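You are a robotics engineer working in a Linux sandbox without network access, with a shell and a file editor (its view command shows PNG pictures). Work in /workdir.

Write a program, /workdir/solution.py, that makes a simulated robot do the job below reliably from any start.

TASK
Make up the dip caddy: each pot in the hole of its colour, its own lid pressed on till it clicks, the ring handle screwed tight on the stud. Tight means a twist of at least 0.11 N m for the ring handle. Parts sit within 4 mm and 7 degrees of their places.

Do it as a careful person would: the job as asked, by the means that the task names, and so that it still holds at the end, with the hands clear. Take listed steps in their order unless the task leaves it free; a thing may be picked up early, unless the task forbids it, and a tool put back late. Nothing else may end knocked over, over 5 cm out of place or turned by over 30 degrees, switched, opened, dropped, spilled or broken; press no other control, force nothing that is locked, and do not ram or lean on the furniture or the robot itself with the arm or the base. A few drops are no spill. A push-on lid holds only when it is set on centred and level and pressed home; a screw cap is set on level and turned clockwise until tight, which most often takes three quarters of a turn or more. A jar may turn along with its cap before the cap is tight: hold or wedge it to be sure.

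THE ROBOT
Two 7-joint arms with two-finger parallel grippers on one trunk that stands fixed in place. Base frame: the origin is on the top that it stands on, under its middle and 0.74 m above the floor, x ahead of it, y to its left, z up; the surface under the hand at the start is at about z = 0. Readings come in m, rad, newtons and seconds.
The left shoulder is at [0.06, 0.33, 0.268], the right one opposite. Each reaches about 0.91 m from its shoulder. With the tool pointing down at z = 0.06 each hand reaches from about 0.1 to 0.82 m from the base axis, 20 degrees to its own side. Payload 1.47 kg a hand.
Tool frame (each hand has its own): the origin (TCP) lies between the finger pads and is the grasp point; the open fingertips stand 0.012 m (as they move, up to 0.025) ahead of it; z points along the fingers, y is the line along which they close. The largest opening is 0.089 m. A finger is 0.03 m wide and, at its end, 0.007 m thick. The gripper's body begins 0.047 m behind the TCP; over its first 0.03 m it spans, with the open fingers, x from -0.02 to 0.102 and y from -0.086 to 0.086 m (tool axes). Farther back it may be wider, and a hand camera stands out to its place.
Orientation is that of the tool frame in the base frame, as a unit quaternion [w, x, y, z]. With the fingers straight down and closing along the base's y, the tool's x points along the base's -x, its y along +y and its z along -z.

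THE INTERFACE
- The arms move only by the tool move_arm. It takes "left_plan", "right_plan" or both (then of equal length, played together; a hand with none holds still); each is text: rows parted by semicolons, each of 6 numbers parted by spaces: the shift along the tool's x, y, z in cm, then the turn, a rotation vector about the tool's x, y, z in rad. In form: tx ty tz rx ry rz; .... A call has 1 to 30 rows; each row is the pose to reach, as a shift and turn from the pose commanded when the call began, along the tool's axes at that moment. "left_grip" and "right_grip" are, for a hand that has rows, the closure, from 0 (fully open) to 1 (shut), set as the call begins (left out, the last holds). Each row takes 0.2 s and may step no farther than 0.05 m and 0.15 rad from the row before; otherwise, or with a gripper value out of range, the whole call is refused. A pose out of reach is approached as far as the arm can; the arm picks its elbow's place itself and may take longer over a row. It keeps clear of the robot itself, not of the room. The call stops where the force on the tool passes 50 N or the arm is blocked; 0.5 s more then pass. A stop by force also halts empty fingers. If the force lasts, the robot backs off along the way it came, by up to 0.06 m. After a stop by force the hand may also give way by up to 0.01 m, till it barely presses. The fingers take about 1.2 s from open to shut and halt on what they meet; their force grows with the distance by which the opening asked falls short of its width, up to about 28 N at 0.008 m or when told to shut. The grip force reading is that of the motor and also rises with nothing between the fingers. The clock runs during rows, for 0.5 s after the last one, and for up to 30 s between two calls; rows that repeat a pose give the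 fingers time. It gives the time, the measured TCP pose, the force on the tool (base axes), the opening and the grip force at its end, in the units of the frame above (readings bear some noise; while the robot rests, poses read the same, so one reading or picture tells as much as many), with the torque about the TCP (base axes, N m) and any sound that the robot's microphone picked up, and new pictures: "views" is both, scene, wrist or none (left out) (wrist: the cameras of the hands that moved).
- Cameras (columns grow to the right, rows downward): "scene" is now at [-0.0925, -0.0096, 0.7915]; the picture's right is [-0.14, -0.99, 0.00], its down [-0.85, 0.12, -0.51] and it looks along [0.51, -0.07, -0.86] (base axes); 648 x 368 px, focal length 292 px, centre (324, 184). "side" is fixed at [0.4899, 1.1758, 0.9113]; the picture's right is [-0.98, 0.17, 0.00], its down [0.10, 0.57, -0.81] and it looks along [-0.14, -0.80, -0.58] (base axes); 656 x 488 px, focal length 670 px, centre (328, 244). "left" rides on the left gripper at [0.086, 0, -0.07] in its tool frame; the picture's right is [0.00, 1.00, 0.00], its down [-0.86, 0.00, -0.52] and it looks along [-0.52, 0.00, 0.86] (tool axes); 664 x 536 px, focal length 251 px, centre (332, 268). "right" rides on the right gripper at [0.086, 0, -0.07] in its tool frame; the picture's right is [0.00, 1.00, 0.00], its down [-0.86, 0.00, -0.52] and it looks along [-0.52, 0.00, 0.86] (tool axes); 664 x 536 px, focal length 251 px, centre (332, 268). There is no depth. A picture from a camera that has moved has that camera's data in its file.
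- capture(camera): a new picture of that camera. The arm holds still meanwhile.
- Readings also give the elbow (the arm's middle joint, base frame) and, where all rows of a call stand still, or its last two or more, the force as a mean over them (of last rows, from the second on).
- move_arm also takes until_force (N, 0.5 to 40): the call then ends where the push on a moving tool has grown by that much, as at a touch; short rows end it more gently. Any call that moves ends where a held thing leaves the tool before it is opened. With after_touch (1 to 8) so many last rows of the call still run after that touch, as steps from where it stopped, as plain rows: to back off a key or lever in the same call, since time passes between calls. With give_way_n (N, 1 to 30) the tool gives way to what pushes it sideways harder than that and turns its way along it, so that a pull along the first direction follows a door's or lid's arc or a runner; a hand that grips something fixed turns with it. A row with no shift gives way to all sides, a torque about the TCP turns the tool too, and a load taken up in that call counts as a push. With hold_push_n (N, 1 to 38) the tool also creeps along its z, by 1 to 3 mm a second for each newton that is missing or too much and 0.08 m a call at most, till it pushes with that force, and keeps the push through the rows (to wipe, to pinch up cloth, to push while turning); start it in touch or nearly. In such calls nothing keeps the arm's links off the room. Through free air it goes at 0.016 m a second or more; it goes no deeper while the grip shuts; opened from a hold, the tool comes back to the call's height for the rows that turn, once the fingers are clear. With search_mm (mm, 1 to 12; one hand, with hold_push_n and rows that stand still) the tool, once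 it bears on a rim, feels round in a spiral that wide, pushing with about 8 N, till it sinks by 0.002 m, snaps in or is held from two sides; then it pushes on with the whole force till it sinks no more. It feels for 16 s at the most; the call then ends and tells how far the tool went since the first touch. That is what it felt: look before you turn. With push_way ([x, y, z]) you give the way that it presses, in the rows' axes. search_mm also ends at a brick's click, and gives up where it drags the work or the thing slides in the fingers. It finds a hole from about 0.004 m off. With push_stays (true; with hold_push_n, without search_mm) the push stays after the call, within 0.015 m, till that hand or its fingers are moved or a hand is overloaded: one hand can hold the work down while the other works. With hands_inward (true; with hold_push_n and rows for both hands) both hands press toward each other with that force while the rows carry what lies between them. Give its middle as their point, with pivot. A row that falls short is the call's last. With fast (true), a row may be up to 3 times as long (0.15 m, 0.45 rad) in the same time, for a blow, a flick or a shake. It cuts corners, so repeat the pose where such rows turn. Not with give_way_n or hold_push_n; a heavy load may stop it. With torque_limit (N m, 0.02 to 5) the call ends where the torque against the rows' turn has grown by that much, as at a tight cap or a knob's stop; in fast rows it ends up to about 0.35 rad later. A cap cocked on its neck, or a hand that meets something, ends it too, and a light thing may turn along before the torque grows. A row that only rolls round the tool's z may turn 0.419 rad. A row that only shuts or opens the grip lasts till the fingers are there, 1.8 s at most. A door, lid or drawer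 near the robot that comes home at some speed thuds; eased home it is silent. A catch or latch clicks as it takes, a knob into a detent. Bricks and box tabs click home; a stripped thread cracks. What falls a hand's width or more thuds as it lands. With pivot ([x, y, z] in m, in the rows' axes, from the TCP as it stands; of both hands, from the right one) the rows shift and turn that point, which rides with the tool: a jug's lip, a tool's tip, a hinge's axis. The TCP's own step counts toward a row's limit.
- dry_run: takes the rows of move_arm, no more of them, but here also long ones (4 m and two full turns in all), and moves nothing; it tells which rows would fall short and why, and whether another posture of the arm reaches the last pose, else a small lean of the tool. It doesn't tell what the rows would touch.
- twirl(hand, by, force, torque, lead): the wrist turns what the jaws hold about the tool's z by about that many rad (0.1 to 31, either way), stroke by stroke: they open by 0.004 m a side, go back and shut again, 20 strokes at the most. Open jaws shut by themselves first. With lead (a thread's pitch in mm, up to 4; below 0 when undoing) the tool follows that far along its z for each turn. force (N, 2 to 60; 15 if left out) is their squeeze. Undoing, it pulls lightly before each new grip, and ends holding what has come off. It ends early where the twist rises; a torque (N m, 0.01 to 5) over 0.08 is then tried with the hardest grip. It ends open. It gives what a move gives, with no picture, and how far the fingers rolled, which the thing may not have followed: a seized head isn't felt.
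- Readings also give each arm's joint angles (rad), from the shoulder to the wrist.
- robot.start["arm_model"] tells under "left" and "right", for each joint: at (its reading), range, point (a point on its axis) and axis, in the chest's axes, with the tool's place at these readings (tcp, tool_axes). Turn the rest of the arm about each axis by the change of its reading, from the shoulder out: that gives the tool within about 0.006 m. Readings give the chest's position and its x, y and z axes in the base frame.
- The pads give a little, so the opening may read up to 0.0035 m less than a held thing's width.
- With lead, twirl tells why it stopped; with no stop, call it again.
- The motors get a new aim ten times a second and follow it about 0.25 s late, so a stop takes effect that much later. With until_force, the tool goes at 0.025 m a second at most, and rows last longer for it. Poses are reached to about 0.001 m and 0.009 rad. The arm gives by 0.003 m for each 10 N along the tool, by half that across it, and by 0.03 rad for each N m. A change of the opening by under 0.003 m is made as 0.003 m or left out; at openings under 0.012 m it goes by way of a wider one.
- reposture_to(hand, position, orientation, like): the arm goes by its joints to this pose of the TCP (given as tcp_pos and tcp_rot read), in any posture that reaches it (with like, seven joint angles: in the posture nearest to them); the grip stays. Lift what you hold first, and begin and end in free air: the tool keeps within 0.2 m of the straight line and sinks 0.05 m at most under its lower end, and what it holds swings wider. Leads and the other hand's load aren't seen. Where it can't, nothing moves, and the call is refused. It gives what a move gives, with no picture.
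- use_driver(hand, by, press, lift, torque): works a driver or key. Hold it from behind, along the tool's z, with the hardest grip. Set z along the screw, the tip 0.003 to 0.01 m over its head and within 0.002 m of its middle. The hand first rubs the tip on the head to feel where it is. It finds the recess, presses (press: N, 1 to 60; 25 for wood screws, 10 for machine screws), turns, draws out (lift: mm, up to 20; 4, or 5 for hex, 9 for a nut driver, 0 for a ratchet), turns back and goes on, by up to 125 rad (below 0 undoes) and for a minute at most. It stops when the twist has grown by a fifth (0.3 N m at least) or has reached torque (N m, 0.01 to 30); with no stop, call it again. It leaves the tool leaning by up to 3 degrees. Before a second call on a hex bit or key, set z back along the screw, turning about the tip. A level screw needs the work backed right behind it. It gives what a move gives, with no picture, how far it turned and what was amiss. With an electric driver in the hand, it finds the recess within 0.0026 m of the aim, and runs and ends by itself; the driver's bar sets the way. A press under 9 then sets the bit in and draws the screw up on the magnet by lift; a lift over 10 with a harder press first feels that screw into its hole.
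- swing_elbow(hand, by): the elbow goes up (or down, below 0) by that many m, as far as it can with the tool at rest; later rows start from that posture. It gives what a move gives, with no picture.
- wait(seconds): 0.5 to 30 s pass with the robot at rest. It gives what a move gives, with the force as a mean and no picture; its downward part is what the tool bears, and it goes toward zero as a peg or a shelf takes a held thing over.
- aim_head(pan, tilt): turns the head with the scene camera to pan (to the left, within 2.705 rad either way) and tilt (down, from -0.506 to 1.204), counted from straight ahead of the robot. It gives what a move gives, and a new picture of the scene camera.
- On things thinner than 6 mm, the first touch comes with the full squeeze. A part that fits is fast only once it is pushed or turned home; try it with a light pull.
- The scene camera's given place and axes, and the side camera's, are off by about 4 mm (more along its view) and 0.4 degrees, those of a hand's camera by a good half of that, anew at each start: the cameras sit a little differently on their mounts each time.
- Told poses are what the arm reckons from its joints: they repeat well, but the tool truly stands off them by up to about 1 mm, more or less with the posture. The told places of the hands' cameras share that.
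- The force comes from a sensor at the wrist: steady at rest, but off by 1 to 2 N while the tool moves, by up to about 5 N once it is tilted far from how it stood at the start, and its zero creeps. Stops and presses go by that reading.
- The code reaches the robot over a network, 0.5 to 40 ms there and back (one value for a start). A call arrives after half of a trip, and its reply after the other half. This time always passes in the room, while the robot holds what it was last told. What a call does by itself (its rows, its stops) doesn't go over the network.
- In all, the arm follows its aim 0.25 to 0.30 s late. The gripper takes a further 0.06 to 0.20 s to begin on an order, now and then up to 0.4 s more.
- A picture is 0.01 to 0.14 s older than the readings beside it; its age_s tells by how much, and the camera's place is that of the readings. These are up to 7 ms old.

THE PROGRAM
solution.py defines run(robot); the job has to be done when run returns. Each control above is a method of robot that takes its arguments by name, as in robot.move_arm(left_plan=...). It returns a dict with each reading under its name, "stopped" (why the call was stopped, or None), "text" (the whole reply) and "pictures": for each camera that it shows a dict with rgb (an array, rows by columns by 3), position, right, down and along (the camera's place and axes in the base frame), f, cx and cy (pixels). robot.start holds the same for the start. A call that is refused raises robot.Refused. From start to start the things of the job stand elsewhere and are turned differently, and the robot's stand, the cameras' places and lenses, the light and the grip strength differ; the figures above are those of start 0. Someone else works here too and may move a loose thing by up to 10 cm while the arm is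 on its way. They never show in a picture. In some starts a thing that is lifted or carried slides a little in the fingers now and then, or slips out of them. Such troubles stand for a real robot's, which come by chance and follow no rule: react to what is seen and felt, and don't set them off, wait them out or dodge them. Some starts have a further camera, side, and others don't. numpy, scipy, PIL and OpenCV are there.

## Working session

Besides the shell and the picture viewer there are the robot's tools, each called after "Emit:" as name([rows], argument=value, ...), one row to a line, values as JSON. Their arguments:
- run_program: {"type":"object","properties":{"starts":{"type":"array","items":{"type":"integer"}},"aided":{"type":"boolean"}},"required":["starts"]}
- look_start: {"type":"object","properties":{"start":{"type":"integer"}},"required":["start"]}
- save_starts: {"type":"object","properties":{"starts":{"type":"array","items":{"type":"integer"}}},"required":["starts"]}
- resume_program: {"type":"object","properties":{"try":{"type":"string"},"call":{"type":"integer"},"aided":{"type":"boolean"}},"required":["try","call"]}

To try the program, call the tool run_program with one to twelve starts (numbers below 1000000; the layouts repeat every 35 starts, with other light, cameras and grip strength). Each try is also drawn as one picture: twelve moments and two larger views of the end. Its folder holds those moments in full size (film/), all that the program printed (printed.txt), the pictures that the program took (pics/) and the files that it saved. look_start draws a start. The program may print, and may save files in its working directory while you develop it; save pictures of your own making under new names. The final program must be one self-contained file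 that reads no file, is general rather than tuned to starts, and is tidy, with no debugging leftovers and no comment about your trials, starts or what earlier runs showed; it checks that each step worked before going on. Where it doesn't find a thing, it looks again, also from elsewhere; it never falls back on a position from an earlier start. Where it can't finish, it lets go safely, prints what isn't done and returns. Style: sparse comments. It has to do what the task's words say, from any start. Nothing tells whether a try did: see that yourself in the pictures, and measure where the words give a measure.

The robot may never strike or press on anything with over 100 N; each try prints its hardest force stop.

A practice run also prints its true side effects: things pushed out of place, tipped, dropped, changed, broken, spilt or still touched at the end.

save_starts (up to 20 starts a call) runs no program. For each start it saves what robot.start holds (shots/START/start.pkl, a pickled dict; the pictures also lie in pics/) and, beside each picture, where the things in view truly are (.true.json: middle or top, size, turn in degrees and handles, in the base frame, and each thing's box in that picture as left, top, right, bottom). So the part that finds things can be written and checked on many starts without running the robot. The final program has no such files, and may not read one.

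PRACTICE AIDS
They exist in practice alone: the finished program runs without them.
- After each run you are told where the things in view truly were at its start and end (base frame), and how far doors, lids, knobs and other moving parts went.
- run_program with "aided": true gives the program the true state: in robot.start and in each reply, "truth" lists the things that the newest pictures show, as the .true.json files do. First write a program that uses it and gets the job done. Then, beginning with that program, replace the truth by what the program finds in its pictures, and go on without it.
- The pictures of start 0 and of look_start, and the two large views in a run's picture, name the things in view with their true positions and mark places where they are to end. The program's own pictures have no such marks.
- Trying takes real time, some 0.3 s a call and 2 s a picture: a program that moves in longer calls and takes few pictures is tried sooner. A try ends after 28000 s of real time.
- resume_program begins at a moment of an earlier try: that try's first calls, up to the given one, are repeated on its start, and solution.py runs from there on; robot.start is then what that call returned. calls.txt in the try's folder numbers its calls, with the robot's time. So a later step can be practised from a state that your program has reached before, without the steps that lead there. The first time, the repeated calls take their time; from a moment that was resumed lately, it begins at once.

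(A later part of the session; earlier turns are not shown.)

```bash
cd /workdir && sed -n 414,500p dev/src/d_job.py; cat dev/src/y_debug.py; cat dev/src/z_log.py
```

```text
    def screw(self, arm, handle):
        seat, turned_so_far = arm.state, 0.0
        middle = min(arm.headings(seat, 180, seat[3] + np.pi / 2), key=lambda h: abs(h - arm.bearing(seat)))
        handle.foot = np.r_[self.scene.caddy[:2], KNOB_RESTING]
        arm.forget_load()
        for _ in range(14):
            start = arm.state
            stroke = start[3] - (middle - np.pi / 2)
            if stroke > 0.5:
                stopped = arm.twist(stroke, hold_push_n=4, torque_limit=0.13)
                turned_so_far += start[3] - arm.state[3]
                self.trace(f"stroke {turned_so_far:.2f} {stopped}", arm, arm.position[2] - seat[2])
                if stopped:
                    break
            arm.grip(0.066)
            arm.twist(arm.state[3] - (middle + np.pi / 2), step=0.35)
            depth = THREAD_PITCH * turned_so_far / (2 * np.pi)
            arm.slide(np.r_[seat[:2], seat[2] - depth, middle + np.pi / 2, 0])
            arm.grip(0)
        else:
            raise Trouble("the handle does not get tight")
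        for _ in range(30):
            arm.twist(0.02, rest=1)
            self.trace("tighten", arm, arm.read("moment")[2])
            if arm.read("moment")[2] > TIGHT:
                break
        arm.grip(0.066)
        arm.slide(raised(arm.state, 0.05))
        handle.done = True

    # The whole job

    def note(self, trouble):
        print(f"{self.link.readings['clock']:.0f} s: {trouble}")

    def trace(self, *what):
        pass

    def withdraw(self):
        """Sets down what a hand still holds and lifts the hands clear."""
        for arm in self.arms:
            if arm.load is not None:
                self.set_on_table(arm, [(spot, None) for spot in self.free_spots(arm.position, self.scene.caddy, 0.06)])
            if arm.position[2] < 0.085:
                arm.slide(raised(arm.state, 0.1 - arm.position[2]))

    def attempt(self, step, *parts):
        """Tries a step twice at most, and tells whether it worked."""
        for _ in range(2):
            try:
                self.withdraw()
                step(*parts)
                return True
            except Trouble as trouble:
                self.note(trouble)
        return False

    def work_through(self, step, parts):
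        for part in parts * 3:
            if not part.done:
                self.attempt(step, part)

    def run(self):
        scene = self.scene
        if self.attempt(self.get_bearings) or self.attempt(self.get_bearings):
            self.work_through(self.seat_pot, list(scene.pots.values()))
            self.work_through(self.close_pot, [scene.lids[pot.colour] for pot in scene.pots.values() if pot.done])
            self.work_through(self.mount_handle, [scene.handle])
        for arm in self.arms:
            self.attempt(arm.park)
        left = [str(part) for part in scene.parts if not part.done]
        print("Not done: " + ", ".join(left) if left else "The caddy is made up.")


def run(robot):
    Job(robot).run()


import time as _t
_T0 = _t.time()
def dbg(*a):
    with open("log.txt", "a") as f: print(*a, file=f)
def _trace(self, what, arm, v):
    dbg(f"   {self.link.readings['clock']:.0f} {what} {v:.4f} F {arm.read('force')} M {arm.read('moment')}")
Job.trace = _trace
def _note(self, trouble):
    dbg(f"TROUBLE {self.link.readings['clock']:.0f} s: {trouble}")
Job.note = _note
_grab = Job.grab
def _grab2(self, part, grasp):
    ok = _grab(self, part, grasp)
    p = grasp.arm.to_polar(grasp.state)
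    dbg(f"{self.link.readings['clock']:.0f} took {part} {grasp.arm.name} r {p[0]:.2f} twist {np.degrees(p[3]):.0f} pitch {np.degrees(p[4]):.0f} w {grasp.arm.width} dry {Arm.dry} real {_t.time() - _T0:.0f}")
    return ok
Job.grab = _grab2
Arm.dry = 0
_reh = Arm.rehearse
def _rehearse(self, *paths):
    Arm.dry += 1
    o = _reh(self, *paths)
    if o:
        p = self.to_polar(paths[-1][-1])
        open("dry.txt", "a").write(f"{self.link.readings['clock']:.0f} {self.name} r {p[0]:.2f} b {np.degrees(p[1]):.0f} z {p[2]:.2f} tw {np.degrees(p[3]):.0f} p {np.degrees(p[4]):.0f} {o[29:]}\n")
    return o
Arm.rehearse = _rehearse
_call = Link.call
def _call2(self, control, **a):
    r = _call(self, control, **a)
    if r.get("heard") and r["heard"] != "snap" or (r.get("stopped") and "asked" not in r["stopped"]): dbg("   !!", self.readings["clock"], control, r.get("heard"), r.get("stopped"))
    return r
Link.call = _call2
_travel = Arm.travel
def _travel2(self, path, retrace=True):
    try: _travel(self, path, retrace)
    except Blocked as b:
        p = self.to_polar(path[-1]); dbg(f"   BLOCKED {self.link.readings['clock']:.0f} {b} goal r {p[0]:.2f} b {np.degrees(p[1]):.0f} z {p[2]:.2f} tw {np.degrees(p[3]):.0f} p {np.degrees(p[4]):.0f}"); raise
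Arm.travel = _travel2
_feel = Arm.feel_load
def _feel2(self):
    if self.load and self.width < self.width_asked + 0.001:
        dbg("   LOST", self.load, self.position.round(3), self.width)
    _feel(self)
Arm.feel_load = _feel2


import json, inspect
NAMES = dict(zip(COLOURS, "garlic hot herb almond gravy mustard".split()))
TRUTH = {}
def true_name(part):
    return "ring handle" if part.kind == "handle" else f"{part.colour} dip lid" if part.kind == "lid" else f"{NAMES[part.colour]} dip pot"
def true_foot(part):
    t = TRUTH.get(true_name(part))
    if t is None: return None
    c = np.array(t["centre"], float)
    if part.kind != "handle":
        return c - UP * part.height / 2
    if t["tilt"] > 45:
        ax = unit(np.radians(t["yaw"] - 90)) * np.cos(HANDLE_DROOP) - UP * np.sin(HANDLE_DROOP)
        return c - 0.063 * ax + UP * (0.0158 - 0.0177)
    return c - 0.063 * UP
def _err(part, foot):
    f = true_foot(part)
    return "" if f is None or foot is None else f"err {((foot - f) * 1e3).round(1)} tilt {TRUTH[true_name(part)]['tilt']}"
_call3 = Link.call
def _call4(self, control, **a):
    r = _call3(self, control, **a)
    if control == "capture":
        seen = {t["name"]: t for t in r.get("truth") or []}
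        TRUTH.update(seen)
        st = inspect.stack()
        names = [f.function for f in st]
        part = next((f.frame.f_locals[k] for f in st for k in ("part", "pot", "lid", "handle") if isinstance(f.frame.f_locals.get(k), Part)), None)
        arm = next((f.frame.f_locals["arm"] for f in st if "arm" in f.frame.f_locals), None) if a["camera"] != "scene" else None
        with open("meta.jsonl", "a") as f:
            f.write(json.dumps(dict(camera=a["camera"], tag=next(n for n in names if hasattr(Job, n) and n != "call").replace("view_caddy", "calibrate"), part=str(arm.load if arm and arm.load else part), held=bool(arm and arm.load), truth=TRUTH, seen=list(seen),
                readings={k: v for k, v in self.readings.items() if k.startswith(("left_", "right_", "clock"))})) + "\n")
    return r
Link.call = _call4
_look = Eyes.look
def _look2(self, arm):
    before = arm.load and arm.load_foot
    p = _look(self, arm)
    if arm.load: dbg(f"   load {arm.load} moved {((arm.load_foot - before) * 1e3).round(1)}", _err(arm.load, arm.position + arm.axes @ arm.load_foot))
    return p
Eyes.look = _look2
_find = Eyes.find
def _find2(self, part, picture):
    before = part.foot
    ok = _find(self, part, picture)
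    dbg(f"   find {part} {ok}", part.foot.round(4) if ok else "", f"moved {((part.foot - before) * 1e3).round(1)}" if ok and before is not None else "", _err(part, part.foot) if ok else "")
    return ok
Eyes.find = _find2
_stock = Eyes.take_stock
def _stock2(self, pictures):
    _stock(self, pictures)
    dbg(f"STOCK {self.link.readings['clock']:.0f} pics {len(pictures)} caddy {self.scene.caddy.round(4)} leaflet {None if self.scene.leaflet is None else self.scene.leaflet.round(3)} missing {[str(p) for p in self.scene.parts if p.foot is None]}")
    for p in self.scene.parts: dbg("     ", p, None if p.foot is None else p.foot.round(4), _err(p, p.foot))
    dbg("      holes", {k: tuple(map(float, v)) for k, v in self.scene.holes.items()}, "mounts", {k: (v * 1e3).round(1).tolist() for k, v in self.mounts.items()})
Eyes.take_stock = _stock2
_check = Eyes.check_caddy
def _check2(self, picture):
    a = self.anchor
    _check(self, picture)
    if a is not self.anchor: dbg("   WARN anchor moved", ((self.anchor - a) * 1e3).round(1))
    t = TRUTH.get("black dip caddy")
    dbg("   caddy", ((self.scene.caddy - self.anchor) * 1e3).round(1), "" if t is None else f"err {((self.scene.caddy[:2] - t['centre'][:2]) * 1e3).round(1)}")
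Eyes.check_caddy = _check2
import pickle, os
_attempt = Job.attempt
def _attempt2(self, step, *parts):
    if parts:
        r, self.link.robot = self.link.robot, None
        v, self.viewpoints = self.viewpoints, None
        self.link.readings.pop("pictures", None)
        os.makedirs("states", exist_ok=True)
        def flat(o): return {k: x for k, x in vars(o).items() if k not in ("link", "scene")}
        sc = self.scene
        pickle.dump(dict(parts=[vars(p) for p in sc.parts], scene={k: getattr(sc, k) for k in ("caddy", "holes", "leaflet")}, eyes=flat(self.eyes),
                         arms=[{k: x for k, x in flat(a).items() if k != "load"} for a in self.arms]),
                    open(f"states/{self.link.readings['clock']:06.1f}_{parts[0].colour}_{parts[0].kind}.pkl", "wb"))
        self.link.robot, self.viewpoints = r, v
    return _attempt(self, step, *parts)
Job.attempt = _attempt2
def restored(robot, file):
    job, s = Job(robot), pickle.load(open(file, "rb"))
    for p, v in zip(job.scene.parts, s["parts"]): vars(p).update(v)
    vars(job.scene).update(s["scene"]); vars(job.eyes).update(s["eyes"])
    for a, v in zip(job.arms, s["arms"]): vars(a).update(v)
    return job
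```

```bash
cd /workdir && cat dev/src/b_vision.py
```

```text
# Colours as multiples of the table's.
TINTS = {
    "pot": dict(white=(1.19, 1.20, 1.08), red=(1.02, 0.37, 0.30), green=(0.53, 0.79, 0.35),
                orange=(1.12, 0.64, 0.30), brown=(0.52, 0.35, 0.27), yellow=(1.15, 1.02, 0.32)),
    "lid": dict(white=(1.17, 1.20, 1.25), red=(1.01, 0.38, 0.37), green=(0.41, 0.75, 0.48),
                orange=(1.14, 0.75, 0.30), brown=(0.52, 0.40, 0.33), yellow=(1.15, 1.10, 0.38))}
# A face with more fine contrast than this bears a lid's lettering.
LETTERING = dict(white=0.11, red=0.12, green=0.12, orange=0.06, brown=0.12, yellow=0.06)
TABLE_MIDDLE, TABLE_HALF = np.array([0.26, 0.0]), np.array([0.44, 0.95])


def tint_cost(colour, tint, ceiling):
    """How far a colour is from a tint under some shade and some glare, in a picture that clips at ceiling."""
    shade, glare = np.meshgrid(np.geomspace(0.4, 2, 25), np.linspace(0, 0.9, 16) ** 2)
    shown = np.minimum((shade[..., None] * np.power(tint, 2.2) + glare[..., None]) ** (1 / 2.2), ceiling)
    return np.min((((shown - colour) / 0.04) ** 2).sum(-1) + (np.log(shade) / 0.5) ** 2 + glare / 0.2)


def level_grid(centre, half, step, z):
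    x, y = (middle + np.arange(-reach, reach, step) for middle, reach in zip(centre[:2], np.broadcast_to(half, 2)))
    return np.stack(np.broadcast_arrays(x[:, None], y, z), -1)


def peaks(score, least, apart):
    """Indices of a map's local maxima, the best first."""
    score = np.nan_to_num(score)
    found = np.argwhere((score == ndimage.maximum_filter(score, apart)) & (score > least))
    return [tuple(index) for index in found[np.argsort(-score[tuple(found.T)])]]


def edge_field(image):
    """For each pixel, a complex number: twice the angle of its gradient, of size about 1 on a clear edge."""
    smooth = cv2.GaussianBlur(image, (5, 5), 0.8)
    slope = np.nan_to_num(cv2.Sobel(smooth, -1, 1, 0) + 1j * cv2.Sobel(smooth, -1, 0, 1)) / 8
    energy = (np.abs(slope) ** 2).sum(-1)
    around = np.maximum(energy, 1.5 * cv2.GaussianBlur(energy, (0, 0), 1.5))
    return (slope ** 2).sum(-1) / (around + 0.018 ** 2)


# An outline has rows of a point, its tangent, and the change of colour from its left to its right.
ANY, PALER, GREYER = np.zeros(3), np.full(3, 0.58), np.array([-1, -1, 2])


def circle(centre, radius, change=ANY, count=48, plane=np.eye(3)[:2]):
    angle = np.linspace(0, 2 * np.pi, count, endpoint=False)
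    outward, tangent = unit(angle)[:, :2] @ plane, unit(angle + np.pi / 2)[:, :2] @ plane
    return np.c_[centre + radius * outward, tangent, np.tile(change, (count, 1))]


def line(start, end, count, change=ANY):
    return np.c_[np.linspace(start, end, count), np.tile(np.r_[end - start, change], (count, 1))]


def tube_outline(spine, radius, eye):
    aside = np.cross(spine[:, 3:6], eye - spine[:, :3])
    aside = np.pad(radius * aside / np.linalg.norm(aside, axis=1, keepdims=True), ((0, 0), (0, 6)))
    return np.vstack([spine + aside, spine - aside])


def silhouette(corners, picture, change, count=32):
    """The outline of a convex solid."""
    hull = corners[cv2.convexHull(picture.project(corners).astype(np.float32), clockwise=True, returnPoints=False).ravel()]
    sides = np.roll(hull, -1, 0) - hull
    ends = np.r_[0, np.linalg.norm(sides, axis=1).cumsum()]
    share, side = np.modf(np.interp(np.arange(count) / count * ends[-1], ends, np.arange(len(ends))))
    side = side.astype(int)
    return np.c_[hull[side] + share[:, None] * sides[side], sides[side], np.tile(change, (count, 1))]


def drum_outline(foot, axis, radius, height, eye):
    """The rims of a solid cylinder as far as they show from eye."""
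    sight = eye - foot - axis * ((eye - foot) @ axis)
    plane = np.array([sight, np.cross(axis, sight)]) / np.linalg.norm(sight)
    facing = circle(0, 1)[:, 0] * np.linalg.norm(sight) > 1.3 * radius
    return np.vstack([circle(foot + along * axis, radius, plane=plane)[facing | (side * ((eye - foot) @ axis - along) > 0)]
                      for along, side in ((0, -1), (height, 1))])


def disc_outline(kind, foot, picture):
    if kind == "lid":
        return drum_outline(foot - 0.0008 * UP, UP, LID_R, LID_EDGE + 0.0008, picture.eye)
    # The rim hides the near edge of the dip, so that the edge seen is higher there.
    bearing = np.arctan2(*(picture.eye - foot)[1::-1])
    plane = np.array([unit(bearing) + 0.055 * UP, unit(bearing + np.pi / 2)])
    face = picture.colours(circle(foot + DIP_H * UP, DIP_R / 2)[:, :3])
    bleached = (face > picture.ceiling * (0.96, 0.96, 0.8)).all(1).sum() > np.isfinite(face[:, 0]).sum() / 2
    return circle(foot + DIP_H * UP, DIP_R, -PALER if bleached else GREYER, plane=plane)


def caddy_outline(pose, eye):
    corners = to_world(pose, CADDY_HALF * [(1, 1), (-1, 1), (-1, -1), (1, -1)], 0)
    sides = []
    for start, end in zip(corners, np.roll(corners, -1, 0)):
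        top = UP * CADDY_TOP * (np.cross(end - start, eye - start)[2] > 0)
        sides.append(line(start + top, end + top, 34, PALER)[2:-2])
    return np.vstack(sides + [circle(hole, radius, change, 24) for hole in to_world(pose, HOLES, CADDY_TOP)
                              for radius, change in ((HOLE_R, PALER), (COLLAR_R, -PALER))])


def knob_outline(handle, picture):
    rims = [circle(handle.foot + along * handle.axis, KNOB_R, plane=handle.section)[:, :3] for along in (0, KNOB_H)]
    return silhouette(np.vstack(rims), picture, PALER)


def stem_outline(handle, eye):
    foot, axis = handle.foot, handle.axis
    ring = circle(foot + RING_AT * axis, RING_R, count=18, plane=np.array([axis, unit(handle.yaw + handle.lying * np.pi / 2)]))
    return np.vstack([tube_outline(line(foot + 0.03 * axis, foot + 0.072 * axis, 10), SHAFT_R, eye),
                      tube_outline(ring, WIRE_R, eye)])


def turned_outline(outline, pivot, angle):
    points = to_world(np.r_[pivot[:2], angle], outline[:, :2] - pivot[:2], outline[:, 2])
    return np.c_[points, turned(outline[:, 3:5], angle), outline[:, 5:]]


def leaflet_corners(pose):
    low = LEAFLET_HALF * [(-1, 1), (-1, -1)]
    high = low[::-1] + (LEAFLET_H / np.tan(LEAFLET_LEAN), 0)
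    return np.vstack([to_world(pose, low, 0), to_world(pose, high, LEAFLET_H)])


def leaflet_outline(pose):
    corners = leaflet_corners(pose)
    return np.vstack([line(start, end, 16)[1:-1] for start, end in zip(corners, np.roll(corners, -1, 0))])


def hand_solids(width):
    """What a hand's camera sees of the hand, as convex solids in the tool frame."""
    tip, half = tip_ahead(width), width / 2
    sections = ((tip - 0.001, 0.001, 0.007), (tip - 0.03, 0.001, 0.012), (tip - 0.045, 0, 0.022), (-0.047, -0.002, 0.04))
    fingers = [[(x, side * (half + y), z) for x in (-0.015, 0.015) for z, *ys in pair for y in ys]
               for side in (-1, 1) for pair in zip(sections, sections[1:])]
    return np.array(fingers + [list(itertools.product((-0.03, 0.02), (-0.1, 0.1), (-0.043, -0.07)))])


class Picture:
    """A picture whose colours are multiples of the table's; they are NaN where the view is blocked."""

    def __init__(self, camera, data, mount):
        self.camera = camera
        rgb = data["rgb"].astype(np.float32)
        some = rgb[:400:3, ::3].reshape(-1, 3) + 1
        hue, table = some / some.mean(1, keepdims=True), np.array([1.04, 1.02, 0.94])
        for tolerance in (0.08, 0.04):
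            pale = (np.abs(hue - table / table.mean()).max(1) < tolerance) & (some.mean(1) > 110)
            table = np.median(some[pale], axis=0) if pale.sum() > 100 else 170 * table / table.mean()
        self.rgb, self.ceiling = rgb / table.astype(np.float32), 254 / table
        self.field = edge_field(self.rgb)
        self.focal, self.centre = data["f"], np.array([data["cx"], data["cy"]]) - 0.5
        self.told_eye = np.array(data["position"], float)
        self.told_axes = Rotation.from_matrix(np.c_[data["right"], data["down"], data["along"]]).as_matrix()
        self.remount(mount)

    def remount(self, mount):
        """Corrects the camera's place by a shift and a turn in its own axes."""
        self.eye = self.told_eye + self.told_axes @ mount[:3]
        self.axes = self.told_axes @ Rotation.from_rotvec(mount[3:]).as_matrix()
        return self

    def without(self, solids):
        """A copy in which convex solids, each given by its corners, block the view."""
        other = copy.copy(self)
        blocked = np.zeros(self.rgb.shape[:2], np.uint8)
        for corners in solids:
            if ((corners - self.eye) @ self.axes[:, 2]).max() > 0.02:
                cv2.fillConvexPoly(blocked, self.hull(corners), 1)
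        other.rgb = np.where(cv2.dilate(blocked, np.ones((5, 5)))[..., None], np.float32(np.nan), self.rgb)
        return other

    def project(self, points):
        seen = (points - self.eye) @ self.axes
        return self.centre + self.focal * seen[..., :2] / np.maximum(seen[..., 2:], 0.01)

    def hull(self, corners):
        return cv2.convexHull(self.project(corners).round().astype(np.int32))

    def covers(self, corners, point):
        return cv2.pointPolygonTest(self.hull(corners), tuple(self.project(point)), False) >= 0

    def pixel_size(self, point):
        return np.linalg.norm(point - self.eye) / self.focal

    def reaches(self, point, slack):
        """Shrinking ranges, in pixels, in which to look for the edges of a thing that may be off by slack."""
        first = max(slack / self.pixel_size(point), 3)
        return np.geomspace(first, 1.5, int(np.log(first) / 0.5) + 1)

    def pixels(self, uv):
        u, v = uv.reshape(len(uv), -1, 2).clip(-9, 9999).astype(np.float32).transpose(2, 0, 1)
        return cv2.remap(self.rgb, u, v, cv2.INTER_LINEAR, borderValue=(np.nan,) * 3).reshape(*uv.shape[:-1], 3)

    def colours(self, points):
        return self.pixels(self.project(points))

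    def trace(self, outline):
        """Where an outline lies in the picture, and its normals there."""
        uv = self.project(outline[..., :3])
        way = self.project(outline[..., :3] + 1e-4 * outline[..., 3:6]) - uv
        return uv, np.stack([-way[..., 1], way[..., 0]], -1) / (np.linalg.norm(way, axis=-1, keepdims=True) + 1e-12)

    def agreement(self, outline):
        """How well the picture's edges run along each point of an outline; NaN where that is not seen."""
        uv, normal = self.trace(outline)
        index = np.round(uv).clip(0, np.array(self.field.shape[::-1]) - 1)
        u, v = np.moveaxis(index.astype(int), -1, 0)
        along = (self.field[v, u] * (normal[..., 0] - 1j * normal[..., 1]) ** 2).real
        return np.where((np.abs(index - uv).max(-1) < 1) & np.isfinite(self.rgb[v, u, 0]), along, np.nan)

    def edges(self, outline, reach):
        """For each point of an outline: the nearest strong edge within reach pixels, normal, weight, and if it is in view."""
        uv, normal = self.trace(outline)
        steps = np.arange(-reach - 1, reach + 1.1, 0.5)
        profile = self.pixels(uv[:, None] + steps[:, None] * normal[:, None])
        slope = 2 * ndimage.gaussian_filter1d(profile, 1.3, axis=1, order=1, mode="nearest")
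        change = outline[:, None, 6:]
        strength = np.where(change.any(-1), (slope * change).sum(-1), np.linalg.norm(slope, axis=-1))
        strength = np.nan_to_num(strength).clip(0)
        before, here, after = strength[:, :-2], strength[:, 1:-1], strength[:, 2:]
        merit = np.sqrt(here) * np.exp(-(steps[1:-1] / reach) ** 2) * (here >= before) * (here > after)
        best = np.arange(len(uv)), merit.argmax(1)
        offset = steps[1:-1][best[1]] + 0.25 * (before - after)[best] / np.minimum(before - 2 * here + after, -1e-9)[best]
        seen = np.isfinite(profile).all((1, 2))
        weight = np.clip(here[best] / 0.03 - 0.25, 0, 1) * (merit[best] > 0) * seen
        return uv + offset.clip(-reach - 1, reach + 1)[:, None] * normal, normal, weight, seen

    def roundness(self, grid, radius):
        """How well edges follow a circle round each point of a level grid."""
        view = self.colours(grid)
        radius = radius / (grid[1, 0, 0] - grid[0, 0, 0])
        steps = np.arange(-int(radius) - 3, int(radius) + 4)
        offset = steps + 1j * steps[:, None]
        ring = np.exp(-(np.abs(offset) - radius) ** 2 / 1.2)
        kernel, field = ring * np.exp(2j * np.angle(offset)) / ring.sum(), edge_field(view)
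        score = cv2.filter2D(field.real.astype(float), -1, kernel.real) + cv2.filter2D(field.imag.astype(float), -1, kernel.imag)
        seen = cv2.filter2D(np.isfinite(view[..., 0]).astype(float), -1, ring / ring.sum())
        return np.where(np.isfinite(view[..., 0]), score / np.maximum(seen, 0.7), 0)

    def darkness(self, points):
        return np.clip((0.8 - self.colours(points).max(-1)) / 0.25, 0, 1)


def fit(model, guess, spread, reaches, in_view=0.7):
    """Draws the (picture, outline) pairs of model(params) onto the edges seen; gives params and the share that match."""
    params = np.array(guess, float)

    def misses(trial):
        return ((np.vstack([picture.project(outline[:, :3]) for picture, outline in model(trial)]) - uv) * normal).sum(1)

    for reach in reaches:
        edges = [picture.edges(outline, reach) for picture, outline in model(params)]
        uv, normal, weight, seen = map(np.concatenate, zip(*edges))
        miss, step = misses(params), np.zeros(len(params))
        slopes = np.array([misses(params + 1e-3 * change) - miss for change in np.diag(spread)]) / 1e-3
        for _ in range(6):
            pull = slopes * weight / (1 + ((miss + step @ slopes) / (reach / 4)) ** 2)
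            step = -np.linalg.solve(pull @ slopes.T + np.eye(len(params)), pull @ miss + (params - guess) / spread)
        params += step * spread
    along = np.concatenate([np.where(outline[:, 6:].any(1), 1, picture.agreement(outline)) for picture, outline in model(params)])
    match = along.clip(0) * np.exp(-((miss + step @ slopes) / 1.2) ** 2) * weight
    return params, np.nansum(match) / max(seen.sum(), in_view * len(seen))


def fit_shift(picture, outline, spread, slack, aways=(0,), ups=(0,), in_view=0.7):
    """The shift that draws an outline onto the edges seen, and the share that match.

    The spread counts away from the eye, across and up; the fit is tried from each of the shifts away and up.
    """
    middle = outline[:, :3].mean(0)
    away = np.arctan2(*(middle - picture.eye)[1::-1])
    ways = np.array([unit(away), unit(away + np.pi / 2), UP])
    fits = [fit(lambda trial: [(picture, outline + np.r_[trial @ ways, np.zeros(6)])], np.array([far, 0, up]),
                np.array(spread), picture.reaches(middle, slack), in_view) for far in aways for up in ups]
    shift, match = max(fits, key=lambda found: found[1] - 15 * np.linalg.norm(found[0]))
    return shift @ ways, match


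def mean_of(maps):
    maps = np.array(maps)
    return np.nansum(maps, 0) / np.maximum(np.isfinite(maps).sum(0), 1), np.isfinite(maps).any(0)


def fit_caddy(pictures, guess, spread=(0.01, 0.01, 0.05), reaches=(6, 4, 2.5, 1.5)):
    return fit(lambda pose: [(picture, caddy_outline(pose, picture.eye)) for picture in pictures],
               guess, np.array(spread), reaches, 0.15)


def seek_caddy(pictures):
    """The dark slab that best shows the caddy's outline: its pose, and the share of the outline that matches."""
    grid = level_grid(TABLE_MIDDLE, TABLE_HALF, 0.005, CADDY_TOP)
    dark, seen = mean_of([picture.darkness(grid) for picture in pictures])
    yaws, around = np.radians(np.arange(-90, 90, 4)), level_grid((0, 0), 0.1925, 0.005, 0) + 0.0025
    scores = []
    for yaw in yaws:
        gap = box_gap(around - UP, np.array([0, 0, yaw]), CADDY_HALF, 0)
        slab, margin = gap < 0, (gap > 0.008) & (gap < 0.035)
        scores.append(cv2.filter2D((dark - 0.4) * seen, -1, slab / slab.sum() - margin / margin.sum()))
    fits = [fit_caddy(pictures, np.r_[grid[i, j, :2], yaws[k]]) for k, i, j in peaks(np.array(scores), 0.2, 9)[:4]]
    return max(fits, key=lambda found: found[1], default=(None, 0))


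def seek_leaflet(pictures, caddy):
    """The pose behind the caddy at which the leaflet's outline shows best, and the share of it that matches."""
    grid = level_grid(caddy[:2] + (0.3, 0), (0.2, 0.3), 0.006, 0)
    options = []
    for yaw in np.radians(np.arange(-14, 15, 2)):
        outlines = leaflet_outline(np.array([0, 0, yaw]))[::2] + np.pad(grid, ((0, 0), (0, 0), (0, 6)))[:, :, None]
        score = np.nansum(pictures[-1].agreement(outlines), -1)
        options += [(score[index], np.r_[grid[index][:2], yaw]) for index in peaks(score, 0, 5)[:3]]
    fits = [fit(lambda pose: [(picture, leaflet_outline(pose)) for picture in pictures], guess, np.array([0.01, 0.01, 0.03]),
                (5, 3, 2), 0.1) for _, guess in sorted(options, key=lambda option: -option[0])[:8]]
    return max(fits, key=lambda found: found[1], default=(None, 0))


@dataclass(eq=False)
class Sighting:
    """Something like a part in one picture, with the log odds for each colour that it may have."""
    picture: Picture
    part: Part
    odds: dict

    @property
    def height(self):
        return {"pot": DIP_H, "lid": LID_EDGE, "handle": 0.005}[self.part.kind]

    def apply(self, part):
        part.foot, part.lying = self.part.foot, self.part.lying
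        part.yaw = self.part.yaw if part.lying else part.yaw + wrap(2 * (self.part.yaw - part.yaw)) / 2


def sight_discs(picture, kind, grid, allowed):
    """Pots or lids that stand on the allowed points of a level grid."""
    radius, top = (DIP_R, DIP_H) if kind == "pot" else (LID_R, LID_EDGE)
    roundness = picture.roundness(grid + top * UP, radius) * allowed
    for index in peaks(roundness, 0.38, 9)[:24]:
        foot = grid[index]
        aways = (0, -0.003, 0.003) if picture.pixel_size(foot) < 0.001 else (0,)
        shift, match = fit_shift(picture, disc_outline(kind, foot, picture), (0.005, 0.005, 1e-6), 0.0022, aways)
        face = picture.colours(level_grid(foot + shift, 0.0145, 0.0007, foot[2] + top))
        seen = np.isfinite(face[..., 0])
        if seen.mean() > 0.6:
            colour = np.median(face[seen], 0)
            grey = np.where(seen, face.mean(-1), colour.mean())
            lettering = np.percentile(np.abs(grey - ndimage.median_filter(grey, 13)), 96)
            close, odds = np.interp(picture.pixel_size(foot), (0.001, 0.002), (1, 0.7)), {}
            for name, tint in TINTS[kind].items():
                lidlike = 5.5 * close * np.log(np.clip(lettering / (close * LETTERING[name]), 0.45, 2.2))
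                odds[name] = (7 * roundness[index] + 12 * match - 3.8 * np.sqrt(tint_cost(colour, tint, picture.ceiling)) - 8.3
                              + (lidlike if kind == "lid" else -lidlike))
            yield Sighting(picture, Part(kind, foot=foot + shift), odds)


def sight_handles(picture, grid, allowed):
    """Dark knobs with a shaft and a ring, lying or standing on the allowed points of a level grid."""
    dark = np.nan_to_num(picture.darkness(grid + KNOB_R * UP), nan=0.3)
    step = grid[1, 0, 0] - grid[0, 0, 0]
    blob = cv2.GaussianBlur(dark, (0, 0), 0.006 / step) - cv2.GaussianBlur(dark, (0, 0), 0.03 / step)
    for index, lying in itertools.product(peaks(blob * allowed, 0.3, 11)[:6], (True, False)):
        ray = grid[index] + KNOB_R * UP - picture.eye
        knob = picture.eye + ray * ((KNOB_R - 0.001 if lying else KNOB_H / 2) - picture.eye[2]) / ray[2]
        handles = [Part("handle", yaw=yaw, lying=lying) for yaw in np.radians(range(0, 360, 3) if lying else range(0, 180, 9))]
        for handle in handles:
            handle.foot = knob - KNOB_H / 2 * handle.axis
        stems = np.array([stem_outline(handle, picture.eye) for handle in handles])
        handle = handles[np.nansum(picture.agreement(stems), -1).argmax()]
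        shift, knob_match = fit_shift(picture, knob_outline(handle, picture), (0.005, 0.005, 1e-6), 0.004, (0, -0.005, 0.005))
        handle.foot = handle.foot + shift
        outline = np.vstack([knob_outline(handle, picture), stem_outline(handle, picture.eye)])
        turn, match = fit(lambda trial: [(picture, turned_outline(outline, knob + shift, trial[0]))], np.zeros(1),
                          np.array([0.1]), picture.reaches(knob, 0.003))
        handle.yaw += turn[0]
        handle.foot = knob + shift - KNOB_H / 2 * handle.axis
        yield Sighting(picture, handle, {"ring": 12 * knob_match + 28 * match + 5 * blob[index] - (22 if lying else 25.5)})


def sight_load(picture, load):
    """How far a held part is from where it was thought to be."""
    steps = 0.003 * np.arange(-3, 4)
    if load.kind == "handle":
        shift, match = fit_shift(picture, knob_outline(load, picture), (0.002, 0.001, 0.0007), 0.002, steps, (0,), 0.4)
        return shift * (match > 0.6)
    outline = disc_outline(load.kind, load.foot, picture)
    shift, match = fit_shift(picture, outline, (0.002, 0.001, 0.0007), 0.002, steps[2:-2], (0,), 0.4)
    slide, better = fit_shift(picture, outline, (0.002, 0.001, 0.002), 0.002, steps, steps, 0.4)
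    if better > match + 0.15:
        return slide * (better > 0.4)
    return shift * (match > 0.3) * (0.5 if load.kind == "pot" else 1)


def identify(sightings, parts):
    """The best sighting of each part that shows; what one part accounts for is not used for another."""
    def near(seen, foot):
        return foot is not None and np.linalg.norm(foot - seen.part.foot) < 0.02

    found = {}
    while True:
        options = []
        for part in (part for part in parts if part not in found):
            odds = {seen: seen.odds[part.colour] + 4 * near(seen, part.foot) for seen in sightings if seen.part.kind == part.kind}
            likely = [seen for seen in odds if odds[seen] > 0]
            for first in likely:
                group = [seen for seen in likely if near(seen, first.part.foot)]
                best = max(group, key=lambda seen: np.sqrt(odds[seen]) / seen.picture.pixel_size(seen.part.foot))
                misses = sum(near(first, foot) for foot in part.missed_at)
                options.append((sum(odds[seen] for seen in group) / 4 ** misses, odds[best], part, best))
        if not options:
            return found
        *_, part, found[part] = max(options, key=lambda option: option[:2])
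        solid = found[part].part.solid()
        sightings = [seen for seen in sightings if not seen.picture.covers(solid, seen.part.foot + seen.height * UP)]


class Eyes:
    """Takes pictures and keeps the scene up to date."""

    def __init__(self, link, scene):
        self.link, self.scene = link, scene
        self.mounts = {camera: np.zeros(6) for camera in ("left", "right", "scene")}
        self.anchor = None

    def capture(self, camera):
        return Picture(camera, self.link.call("capture", camera=camera)["pictures"][camera], self.mounts[camera])

    def look_down(self, pan):
        self.link.call("aim_head", pan=pan, tilt=1.15)
        return self.capture("scene")

    def look(self, arm):
        """A picture from a hand, less the hand and its load; finds how the load sits in the fingers."""
        picture = self.capture(arm.name).without(arm.position + hand_solids(arm.width) @ arm.axes.T)
        if arm.load is None:
            return picture
        load = replace(arm.load, foot=arm.position + arm.axes @ arm.load_foot, yaw=arm.state[3] - arm.load_spin)
        if abs(arm.state[4] - arm.load_pitch) < 0.05:
            load.foot = load.foot + sight_load(picture, load)
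            arm.load_foot = (load.foot - arm.position) @ arm.axes
        return picture.without([load.solid()])

    def bare(self, picture):
        """The picture less the parts and the leaflet, which hide the caddy."""
        solids = [part.solid() for part in self.scene.parts if part.foot is not None]
        solids = [np.maximum(solid, (-9, -9, CADDY_TOP)) if self.scene.on_caddy(solid[0]) else solid for solid in solids]
        return picture.without(solids + ([] if self.scene.leaflet is None else [leaflet_corners(self.scene.leaflet)]))

    def locate_caddy(self, pictures):
        pose, match = seek_caddy([self.bare(picture) for picture in pictures])
        if match < 0.15:
            raise Trouble("the caddy is nowhere to be seen")
        if self.scene.holes:
            pose[2] = self.anchor[2] + wrap(2 * (pose[2] - self.anchor[2])) / 2
            if (np.abs(pose - self.anchor) < (0.008, 0.008, 0.04)).all():
                return
        self.fix_caddy(pose)

    def fix_caddy(self, pose):
        self.anchor = pose
        self.scene.set_caddy(pose)

    def read_collars(self, pictures):
        """Gives each hole the colour of its collar."""
        costs = []
        for hole in to_world(self.scene.caddy, HOLES, CADDY_TOP):
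            collar = circle(hole, (HOLE_R + COLLAR_R) / 2)[:, :3]
            views = [picture for picture in pictures if np.isfinite(picture.colours(collar)).mean() > 0.5]
            views.sort(key=lambda view: view.pixel_size(hole))
            costs.append([sum(np.sqrt(tint_cost(np.nanmedian(view.colours(collar), 0), TINTS["lid"][name], view.ceiling))
                              for view in views[:4]) for name in COLOURS])
        self.scene.holes = {COLOURS[name]: HOLES[hole] for hole, name in zip(*linear_sum_assignment(costs))}

    def calibrate(self, camera, pictures):
        """Finds how a camera sits on its mount from its views of the caddy."""
        views = [self.bare(picture) for picture in pictures if picture.camera == camera]
        free = 1e-6 if camera == "scene" else 0.01
        spread = np.r_[free, free, 5 * free, np.repeat((0.004, 0.007) if camera == "scene" else (0.002, 0.004), 3)]
        found, match = fit(lambda trial: [(view.remount(trial[3:]), caddy_outline(trial[:3], view.eye)) for view in views],
                           np.r_[self.scene.caddy, np.zeros(6)], spread, (12, 7, 4, 2.5, 1.5, 1.5)[2 * (camera == "scene"):], 0.1)
        if match < 0.55:
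            raise Trouble(f"the {camera} camera's views of the caddy do not agree")
        self.fix_caddy(found[:3])
        self.mounts[camera] = found[3:]
        for picture in pictures:
            picture.remount(self.mounts[picture.camera])

    def locate_leaflet(self, pictures):
        pose, match = seek_leaflet(pictures, self.scene.caddy)
        if match > 0.2:
            self.scene.leaflet = pose

    def check_caddy(self, picture):
        """Weighs one close picture against the caddy's measured pose, and seeks the caddy anew if it is gone."""
        view, reaches = [self.bare(picture)], picture.reaches(np.r_[self.anchor[:2], 0], 0.0025)
        pose, match = fit_caddy(view, self.anchor, (0.0015, 0.0015, 0.01), reaches)
        if match < 0.64:
            guesses = self.anchor + level_grid((0, 0), 0.01, 0.004, 0).reshape(-1, 3) + (0.002, 0.002, 0)
            pose, match = max((fit_caddy(view, guess, reaches=reaches) for guess in guesses), key=lambda found: found[1])
        if match < 0.55:
            return self.locate_caddy([picture, self.look_down(0.0)])
        if np.linalg.norm((pose - self.anchor) * (1, 1, 0.1)) > 0.003:
            self.anchor = pose
        self.scene.set_caddy((pose + self.anchor) / 2)

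    def sightings(self, picture):
        scene = self.scene
        if scene.leaflet is not None:
            picture = picture.without([leaflet_corners(scene.leaflet)])
        area = (picture.eye, 0.32, 0.0015) if picture.eye[2] < 0.3 else (TABLE_MIDDLE, TABLE_HALF, 0.0025)
        table = level_grid(*area, 0)
        free = (box_gap(table - UP, scene.caddy, CADDY_HALF, 0) > 0.01) & (scene.robot_gap(table) > 0.01)
        found = [*sight_discs(picture, "pot", table, free), *sight_discs(picture, "lid", table, free)]
        if not scene.handle.done:
            found += sight_handles(picture, table, free)
        for kind, level in (("pot", HOLE_FLOOR), ("lid", LID_RESTING)):
            grid = level_grid(scene.caddy, 0.18, area[2], level)
            found += sight_discs(picture, kind, grid, scene.on_caddy(grid))
        return found

    def take_stock(self, pictures):
        """Finds anew all the parts that are not done with."""
        found = identify([seen for picture in pictures for seen in self.sightings(picture)], self.scene.parts)
        for part in self.scene.parts:
            if not part.done:
                part.foot = None
                if part in found:
                    found[part].apply(part)

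    def find(self, part, picture):
        """Looks for a part in a close picture, and corrects the places of its neighbours."""
        found = identify(self.sightings(picture), self.scene.parts)
        for other, seen in found.items():
            near = other.foot is not None and np.linalg.norm(other.foot - seen.part.foot) < 0.02
            if other is part or (near and not other.done and picture.pixel_size(other.foot) < 0.001):
                seen.apply(other)
        if part not in found and not part.done:
            part.missed_at.append(part.foot)
            part.foot = None
        return part in found
```

```bash
cd /workdir; ls runs | tail -30; for d in runs/020_*start8* runs/020_*start10*; do echo $d; grep -n -A40 "handle down" $d/log.txt | head -60; done
```

```text
013_start24
013_start26
013_start28
013_start32
013_start38
014_start1
014_start30
014_start33
014_start34
014_start48
014_start54
014_start55
014_start73
015_start2
015_start5
015_start6
015_start7
016_start5
017_start5
018_start5
019_start5
020_start10
020_start11
020_start14
020_start15
020_start16
020_start18
020_start21
020_start8
021_start16
runs/020_start8
129:   524 handle down -0.0004 F [ 0.4 -1.3 -2.4] M [ 0.1  -0.03  0.  ]
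130-   536 stroke 3.14 None -0.0003 F [-1.1  5.8  4.6] M [0.14 0.   0.02]
131-   548 stroke 6.28 None -0.0010 F [-1.7  6.1  4.3] M [-0.12 -0.07 -0.01]
132-   559 stroke 9.42 None -0.0014 F [-1.7  1.2  6. ] M [ 0.29 -0.02  0.01]
133-   571 stroke 12.57 None -0.0018 F [-0.2 -3.8  4.9] M [0.19 0.   0.  ]
134-   583 stroke 15.70 None -0.0027 F [1.5 1.9 4.1] M [ 0.04 -0.01  0.01]
135-   595 stroke 18.61 stopped in row 21 (left hand): the torque grew by the amount asked; the commanded pose is now the measured one -0.0040 F [-0.5 -0.2  0.4] M [-0.04 -0.03 -0.14]
136-   596 tighten 0.1500 F [-0.6  0.   0.3] M [-0.03 -0.06  0.15]
137-   597 tighten 0.1300 F [-0.6  0.   0.2] M [-0.01 -0.08  0.13]
138-   598 tighten 0.1600 F [-0.4  0.1  0. ] M [-0.01 -0.04  0.16]
139-   598 tighten 0.1700 F [-0.5 -0.3  0.3] M [ 0.02 -0.05  0.17]
140-   599 tighten 0.1700 F [-0.3 -0.5 -0.1] M [ 0.04 -0.01  0.17]
141-   600 tighten 0.1800 F [-0.3 -0.7  0.2] M [ 0.07 -0.01  0.18]
142-   601 tighten 0.1900 F [-0.4  0.   0.2] M [-0.04 -0.01  0.19]
143-   602 tighten 0.2000 F [-0.6  0.1  0. ] M [-0.05 -0.06  0.2 ]
144-   603 tighten 0.1800 F [-0.6 -0.1  0.1] M [-0.01 -0.07  0.18]
145-   604 tighten 0.2000 F [-0.4 -0.2  0. ] M [ 0.02 -0.05  0.2 ]
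146-   605 tighten 0.1800 F [-0.4  0.1 -0.1] M [-0.01 -0.06  0.18]
147-   606 tighten 0.1900 F [-0.4  0.2 -0.1] M [-0.03 -0.06  0.19]
148-   607 tighten 0.4600 F [-0.5 -0.3  0. ] M [ 0.01 -0.03  0.46]
runs/020_start10
122:   527 handle down -0.0001 F [0.4 0.  0.5] M [ 0.07  0.09 -0.01]
123-   538 stroke 3.14 None -0.0011 F [ 0.  -0.6  4.3] M [0.08 0.08 0.01]
124-   550 stroke 6.29 None -0.0010 F [0.6 1.6 4. ] M [-0.01  0.02  0.01]
125-   561 stroke 9.45 None -0.0019 F [-2.2  1.2  5.4] M [0.07 0.04 0.02]
126-   573 stroke 12.58 None -0.0024 F [-0.8  1.2  3.7] M [0.01 0.03 0.02]
127-   584 stroke 15.72 None -0.0027 F [2.6 0.8 2.9] M [0.04 0.04 0.  ]
128-   595 stroke 18.67 stopped in row 21 (left hand): the torque grew by the amount asked; the commanded pose is now the measured one -0.0030 F [ 1.  -0.6  1.2] M [-0.05  0.03 -0.17]
129-   596 tighten 0.1400 F [ 0.3 -0.5  0.7] M [-0.03  0.02  0.14]
130-   597 tighten 0.1700 F [ 0.4 -0.4  0.4] M [0.   0.04 0.17]
131-   598 tighten 0.1800 F [ 0.3 -0.3  0.6] M [0.01 0.04 0.18]
132-   599 tighten 0.1600 F [ 0.  -0.1  0.4] M [-0.01  0.02  0.16]
133-   600 tighten 0.2000 F [ 0.1 -0.2  0.3] M [0.   0.02 0.2 ]
134-   600 tighten 0.1800 F [ 0.  -0.3  0.4] M [0.01 0.   0.18]
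135-   601 tighten 0.2000 F [0.2 0.  0.4] M [-0.02  0.03  0.2 ]
136-   602 tighten 0.2000 F [ 0.2 -0.2  0.1] M [0.01 0.04 0.2 ]
137-   603 tighten 0.1800 F [ 0.1 -0.4  0.3] M [0.05 0.03 0.18]
138-   604 tighten 0.1900 F [0.  0.1 0.7] M [-0.03  0.02  0.19]
139-   605 tighten 0.4600 F [-0.3 -0.4  0.5] M [-0.01  0.01  0.46]
```

```bash
cd /workdir && ls runs/020_start8; tail -40 runs/020_start8/calls.txt | cut -c1-200; cat runs/020_start8/printed.txt | tail -30 | cut -c1-400; for d in runs/01[45]_* runs/020_*; do echo $d $(grep -c stroke $d/log.txt) $(grep stroke $d/log.txt | tail -1 | cut -c1-30) $(grep tighten $d/log.txt | awk '{printf "%.2f ", $3}'); done
```

```text
calls.txt
dry.txt
film
film.png
log.txt
meta.jsonl
pics
printed.txt
solution.py
states
373 541.0 s move_arm
374 542.7 s move_arm
375 547.5 s move_arm
376 549.4 s move_arm
377 551.9 s move_arm
378 552.6 s move_arm
379 554.6 s move_arm
380 559.3 s move_arm
381 561.3 s move_arm
382 563.6 s move_arm
383 564.4 s move_arm
384 566.1 s move_arm
385 570.9 s move_arm
386 573.0 s move_arm
387 575.4 s move_arm
388 576.1 s move_arm
389 577.9 s move_arm
390 582.6 s move_arm
391 584.8 s move_arm
392 587.3 s move_arm
393 588.1 s move_arm
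394 590.0 s move_arm
395 594.7 s move_arm
396 595.6 s move_arm
397 596.6 s move_arm
398 597.5 s move_arm
399 598.5 s move_arm
400 599.4 s move_arm
401 600.4 s move_arm
402 601.3 s move_arm
403 602.3 s move_arm
404 603.2 s move_arm
405 604.2 s move_arm
406 605.1 s move_arm
407 606.1 s move_arm
408 607.0 s move_arm
409 608.8 s move_arm
410 609.7 s move_arm
411 609.7 s dry_run
412 615.7 s move_arm
The caddy is made up.
runs/014_start1 6 536 stroke 18.61 stopped in 0.15 0.14 0.17 0.17 0.19 0.19 0.19 0.21 0.18 0.21 0.19 0.32
runs/014_start30 6 628 stroke 18.68 stopped in 0.15 0.15 0.17 0.16 0.19 0.17 0.19 0.17 0.31
runs/014_start33 6 514 stroke 18.65 stopped in 0.16 0.15 0.16 0.18 0.17 0.19 0.19 0.20 0.18 0.20 0.32
runs/014_start34 6 533 stroke 18.63 stopped in 0.15 0.14 0.17 0.17 0.17 0.19 0.18 0.19 0.19 0.18 0.19 0.46
runs/014_start48 6 518 stroke 18.66 stopped in 0.15 0.17 0.17 0.17 0.20 0.19 0.19 0.20 0.18 0.23 0.61
runs/014_start54 6 511 stroke 18.66 stopped in 0.15 0.15 0.16 0.17 0.17 0.18 0.16 0.19 0.17 0.18 0.24 0.58
runs/014_start55 6 535 stroke 18.63 stopped in 0.15 0.17 0.18 0.18 0.18 0.18 0.21 0.18 0.21 0.18 0.20 0.38
runs/014_start73 6 606 stroke 18.71 stopped in 0.18 0.21 0.21 0.21 0.21 0.21 0.21 0.32
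runs/015_start2 6 580 stroke 18.64 stopped in 0.14 0.16 0.15 0.17 0.17 0.19 0.20 0.20 0.20 0.18 0.19 0.31
runs/015_start5 6 544 stroke 18.67 stopped in 0.15 0.16 0.18 0.18 0.20 0.19 0.19 0.20 0.18 0.20 0.26
runs/015_start6 6 553 stroke 18.69 stopped in 0.17 0.16 0.18 0.18 0.18 0.19 0.19 0.19 0.18 0.53
runs/015_start7 6 700 stroke 18.68 stopped in 0.12 0.16 0.18 0.18 0.19 0.19 0.18 0.20 0.18 0.43
runs/020_start10 6 595 stroke 18.67 stopped in 0.14 0.17 0.18 0.16 0.20 0.18 0.20 0.20 0.18 0.19 0.46
runs/020_start11 6 557 stroke 18.63 stopped in 0.16 0.16 0.18 0.18 0.19 0.21 0.19 0.21 0.19 0.21 0.20 0.43
runs/020_start14 6 566 stroke 18.63 stopped in 0.15 0.18 0.17 0.18 0.20 0.19 0.20 0.20 0.18 0.20 0.57
runs/020_start15 6 757 stroke 18.62 stopped in 0.14 0.13 0.16 0.16 0.17 0.18 0.17 0.18 0.17 0.18 0.17 0.50
runs/020_start16 6 735 stroke 18.62 stopped in 0.14 0.14 0.16 0.18 0.18 0.20 0.18 0.18 0.18 0.19 0.23 0.59
runs/020_start18 6 881 stroke 18.66 stopped in 0.11 0.13 0.15 0.14 0.17 0.17 0.17 0.17 0.17 0.17 0.18 0.56
runs/020_start21 0
runs/020_start8 6 595 stroke 18.61 stopped in 0.15 0.13 0.16 0.17 0.17 0.18 0.19 0.20 0.18 0.20 0.18 0.19 0.46
```

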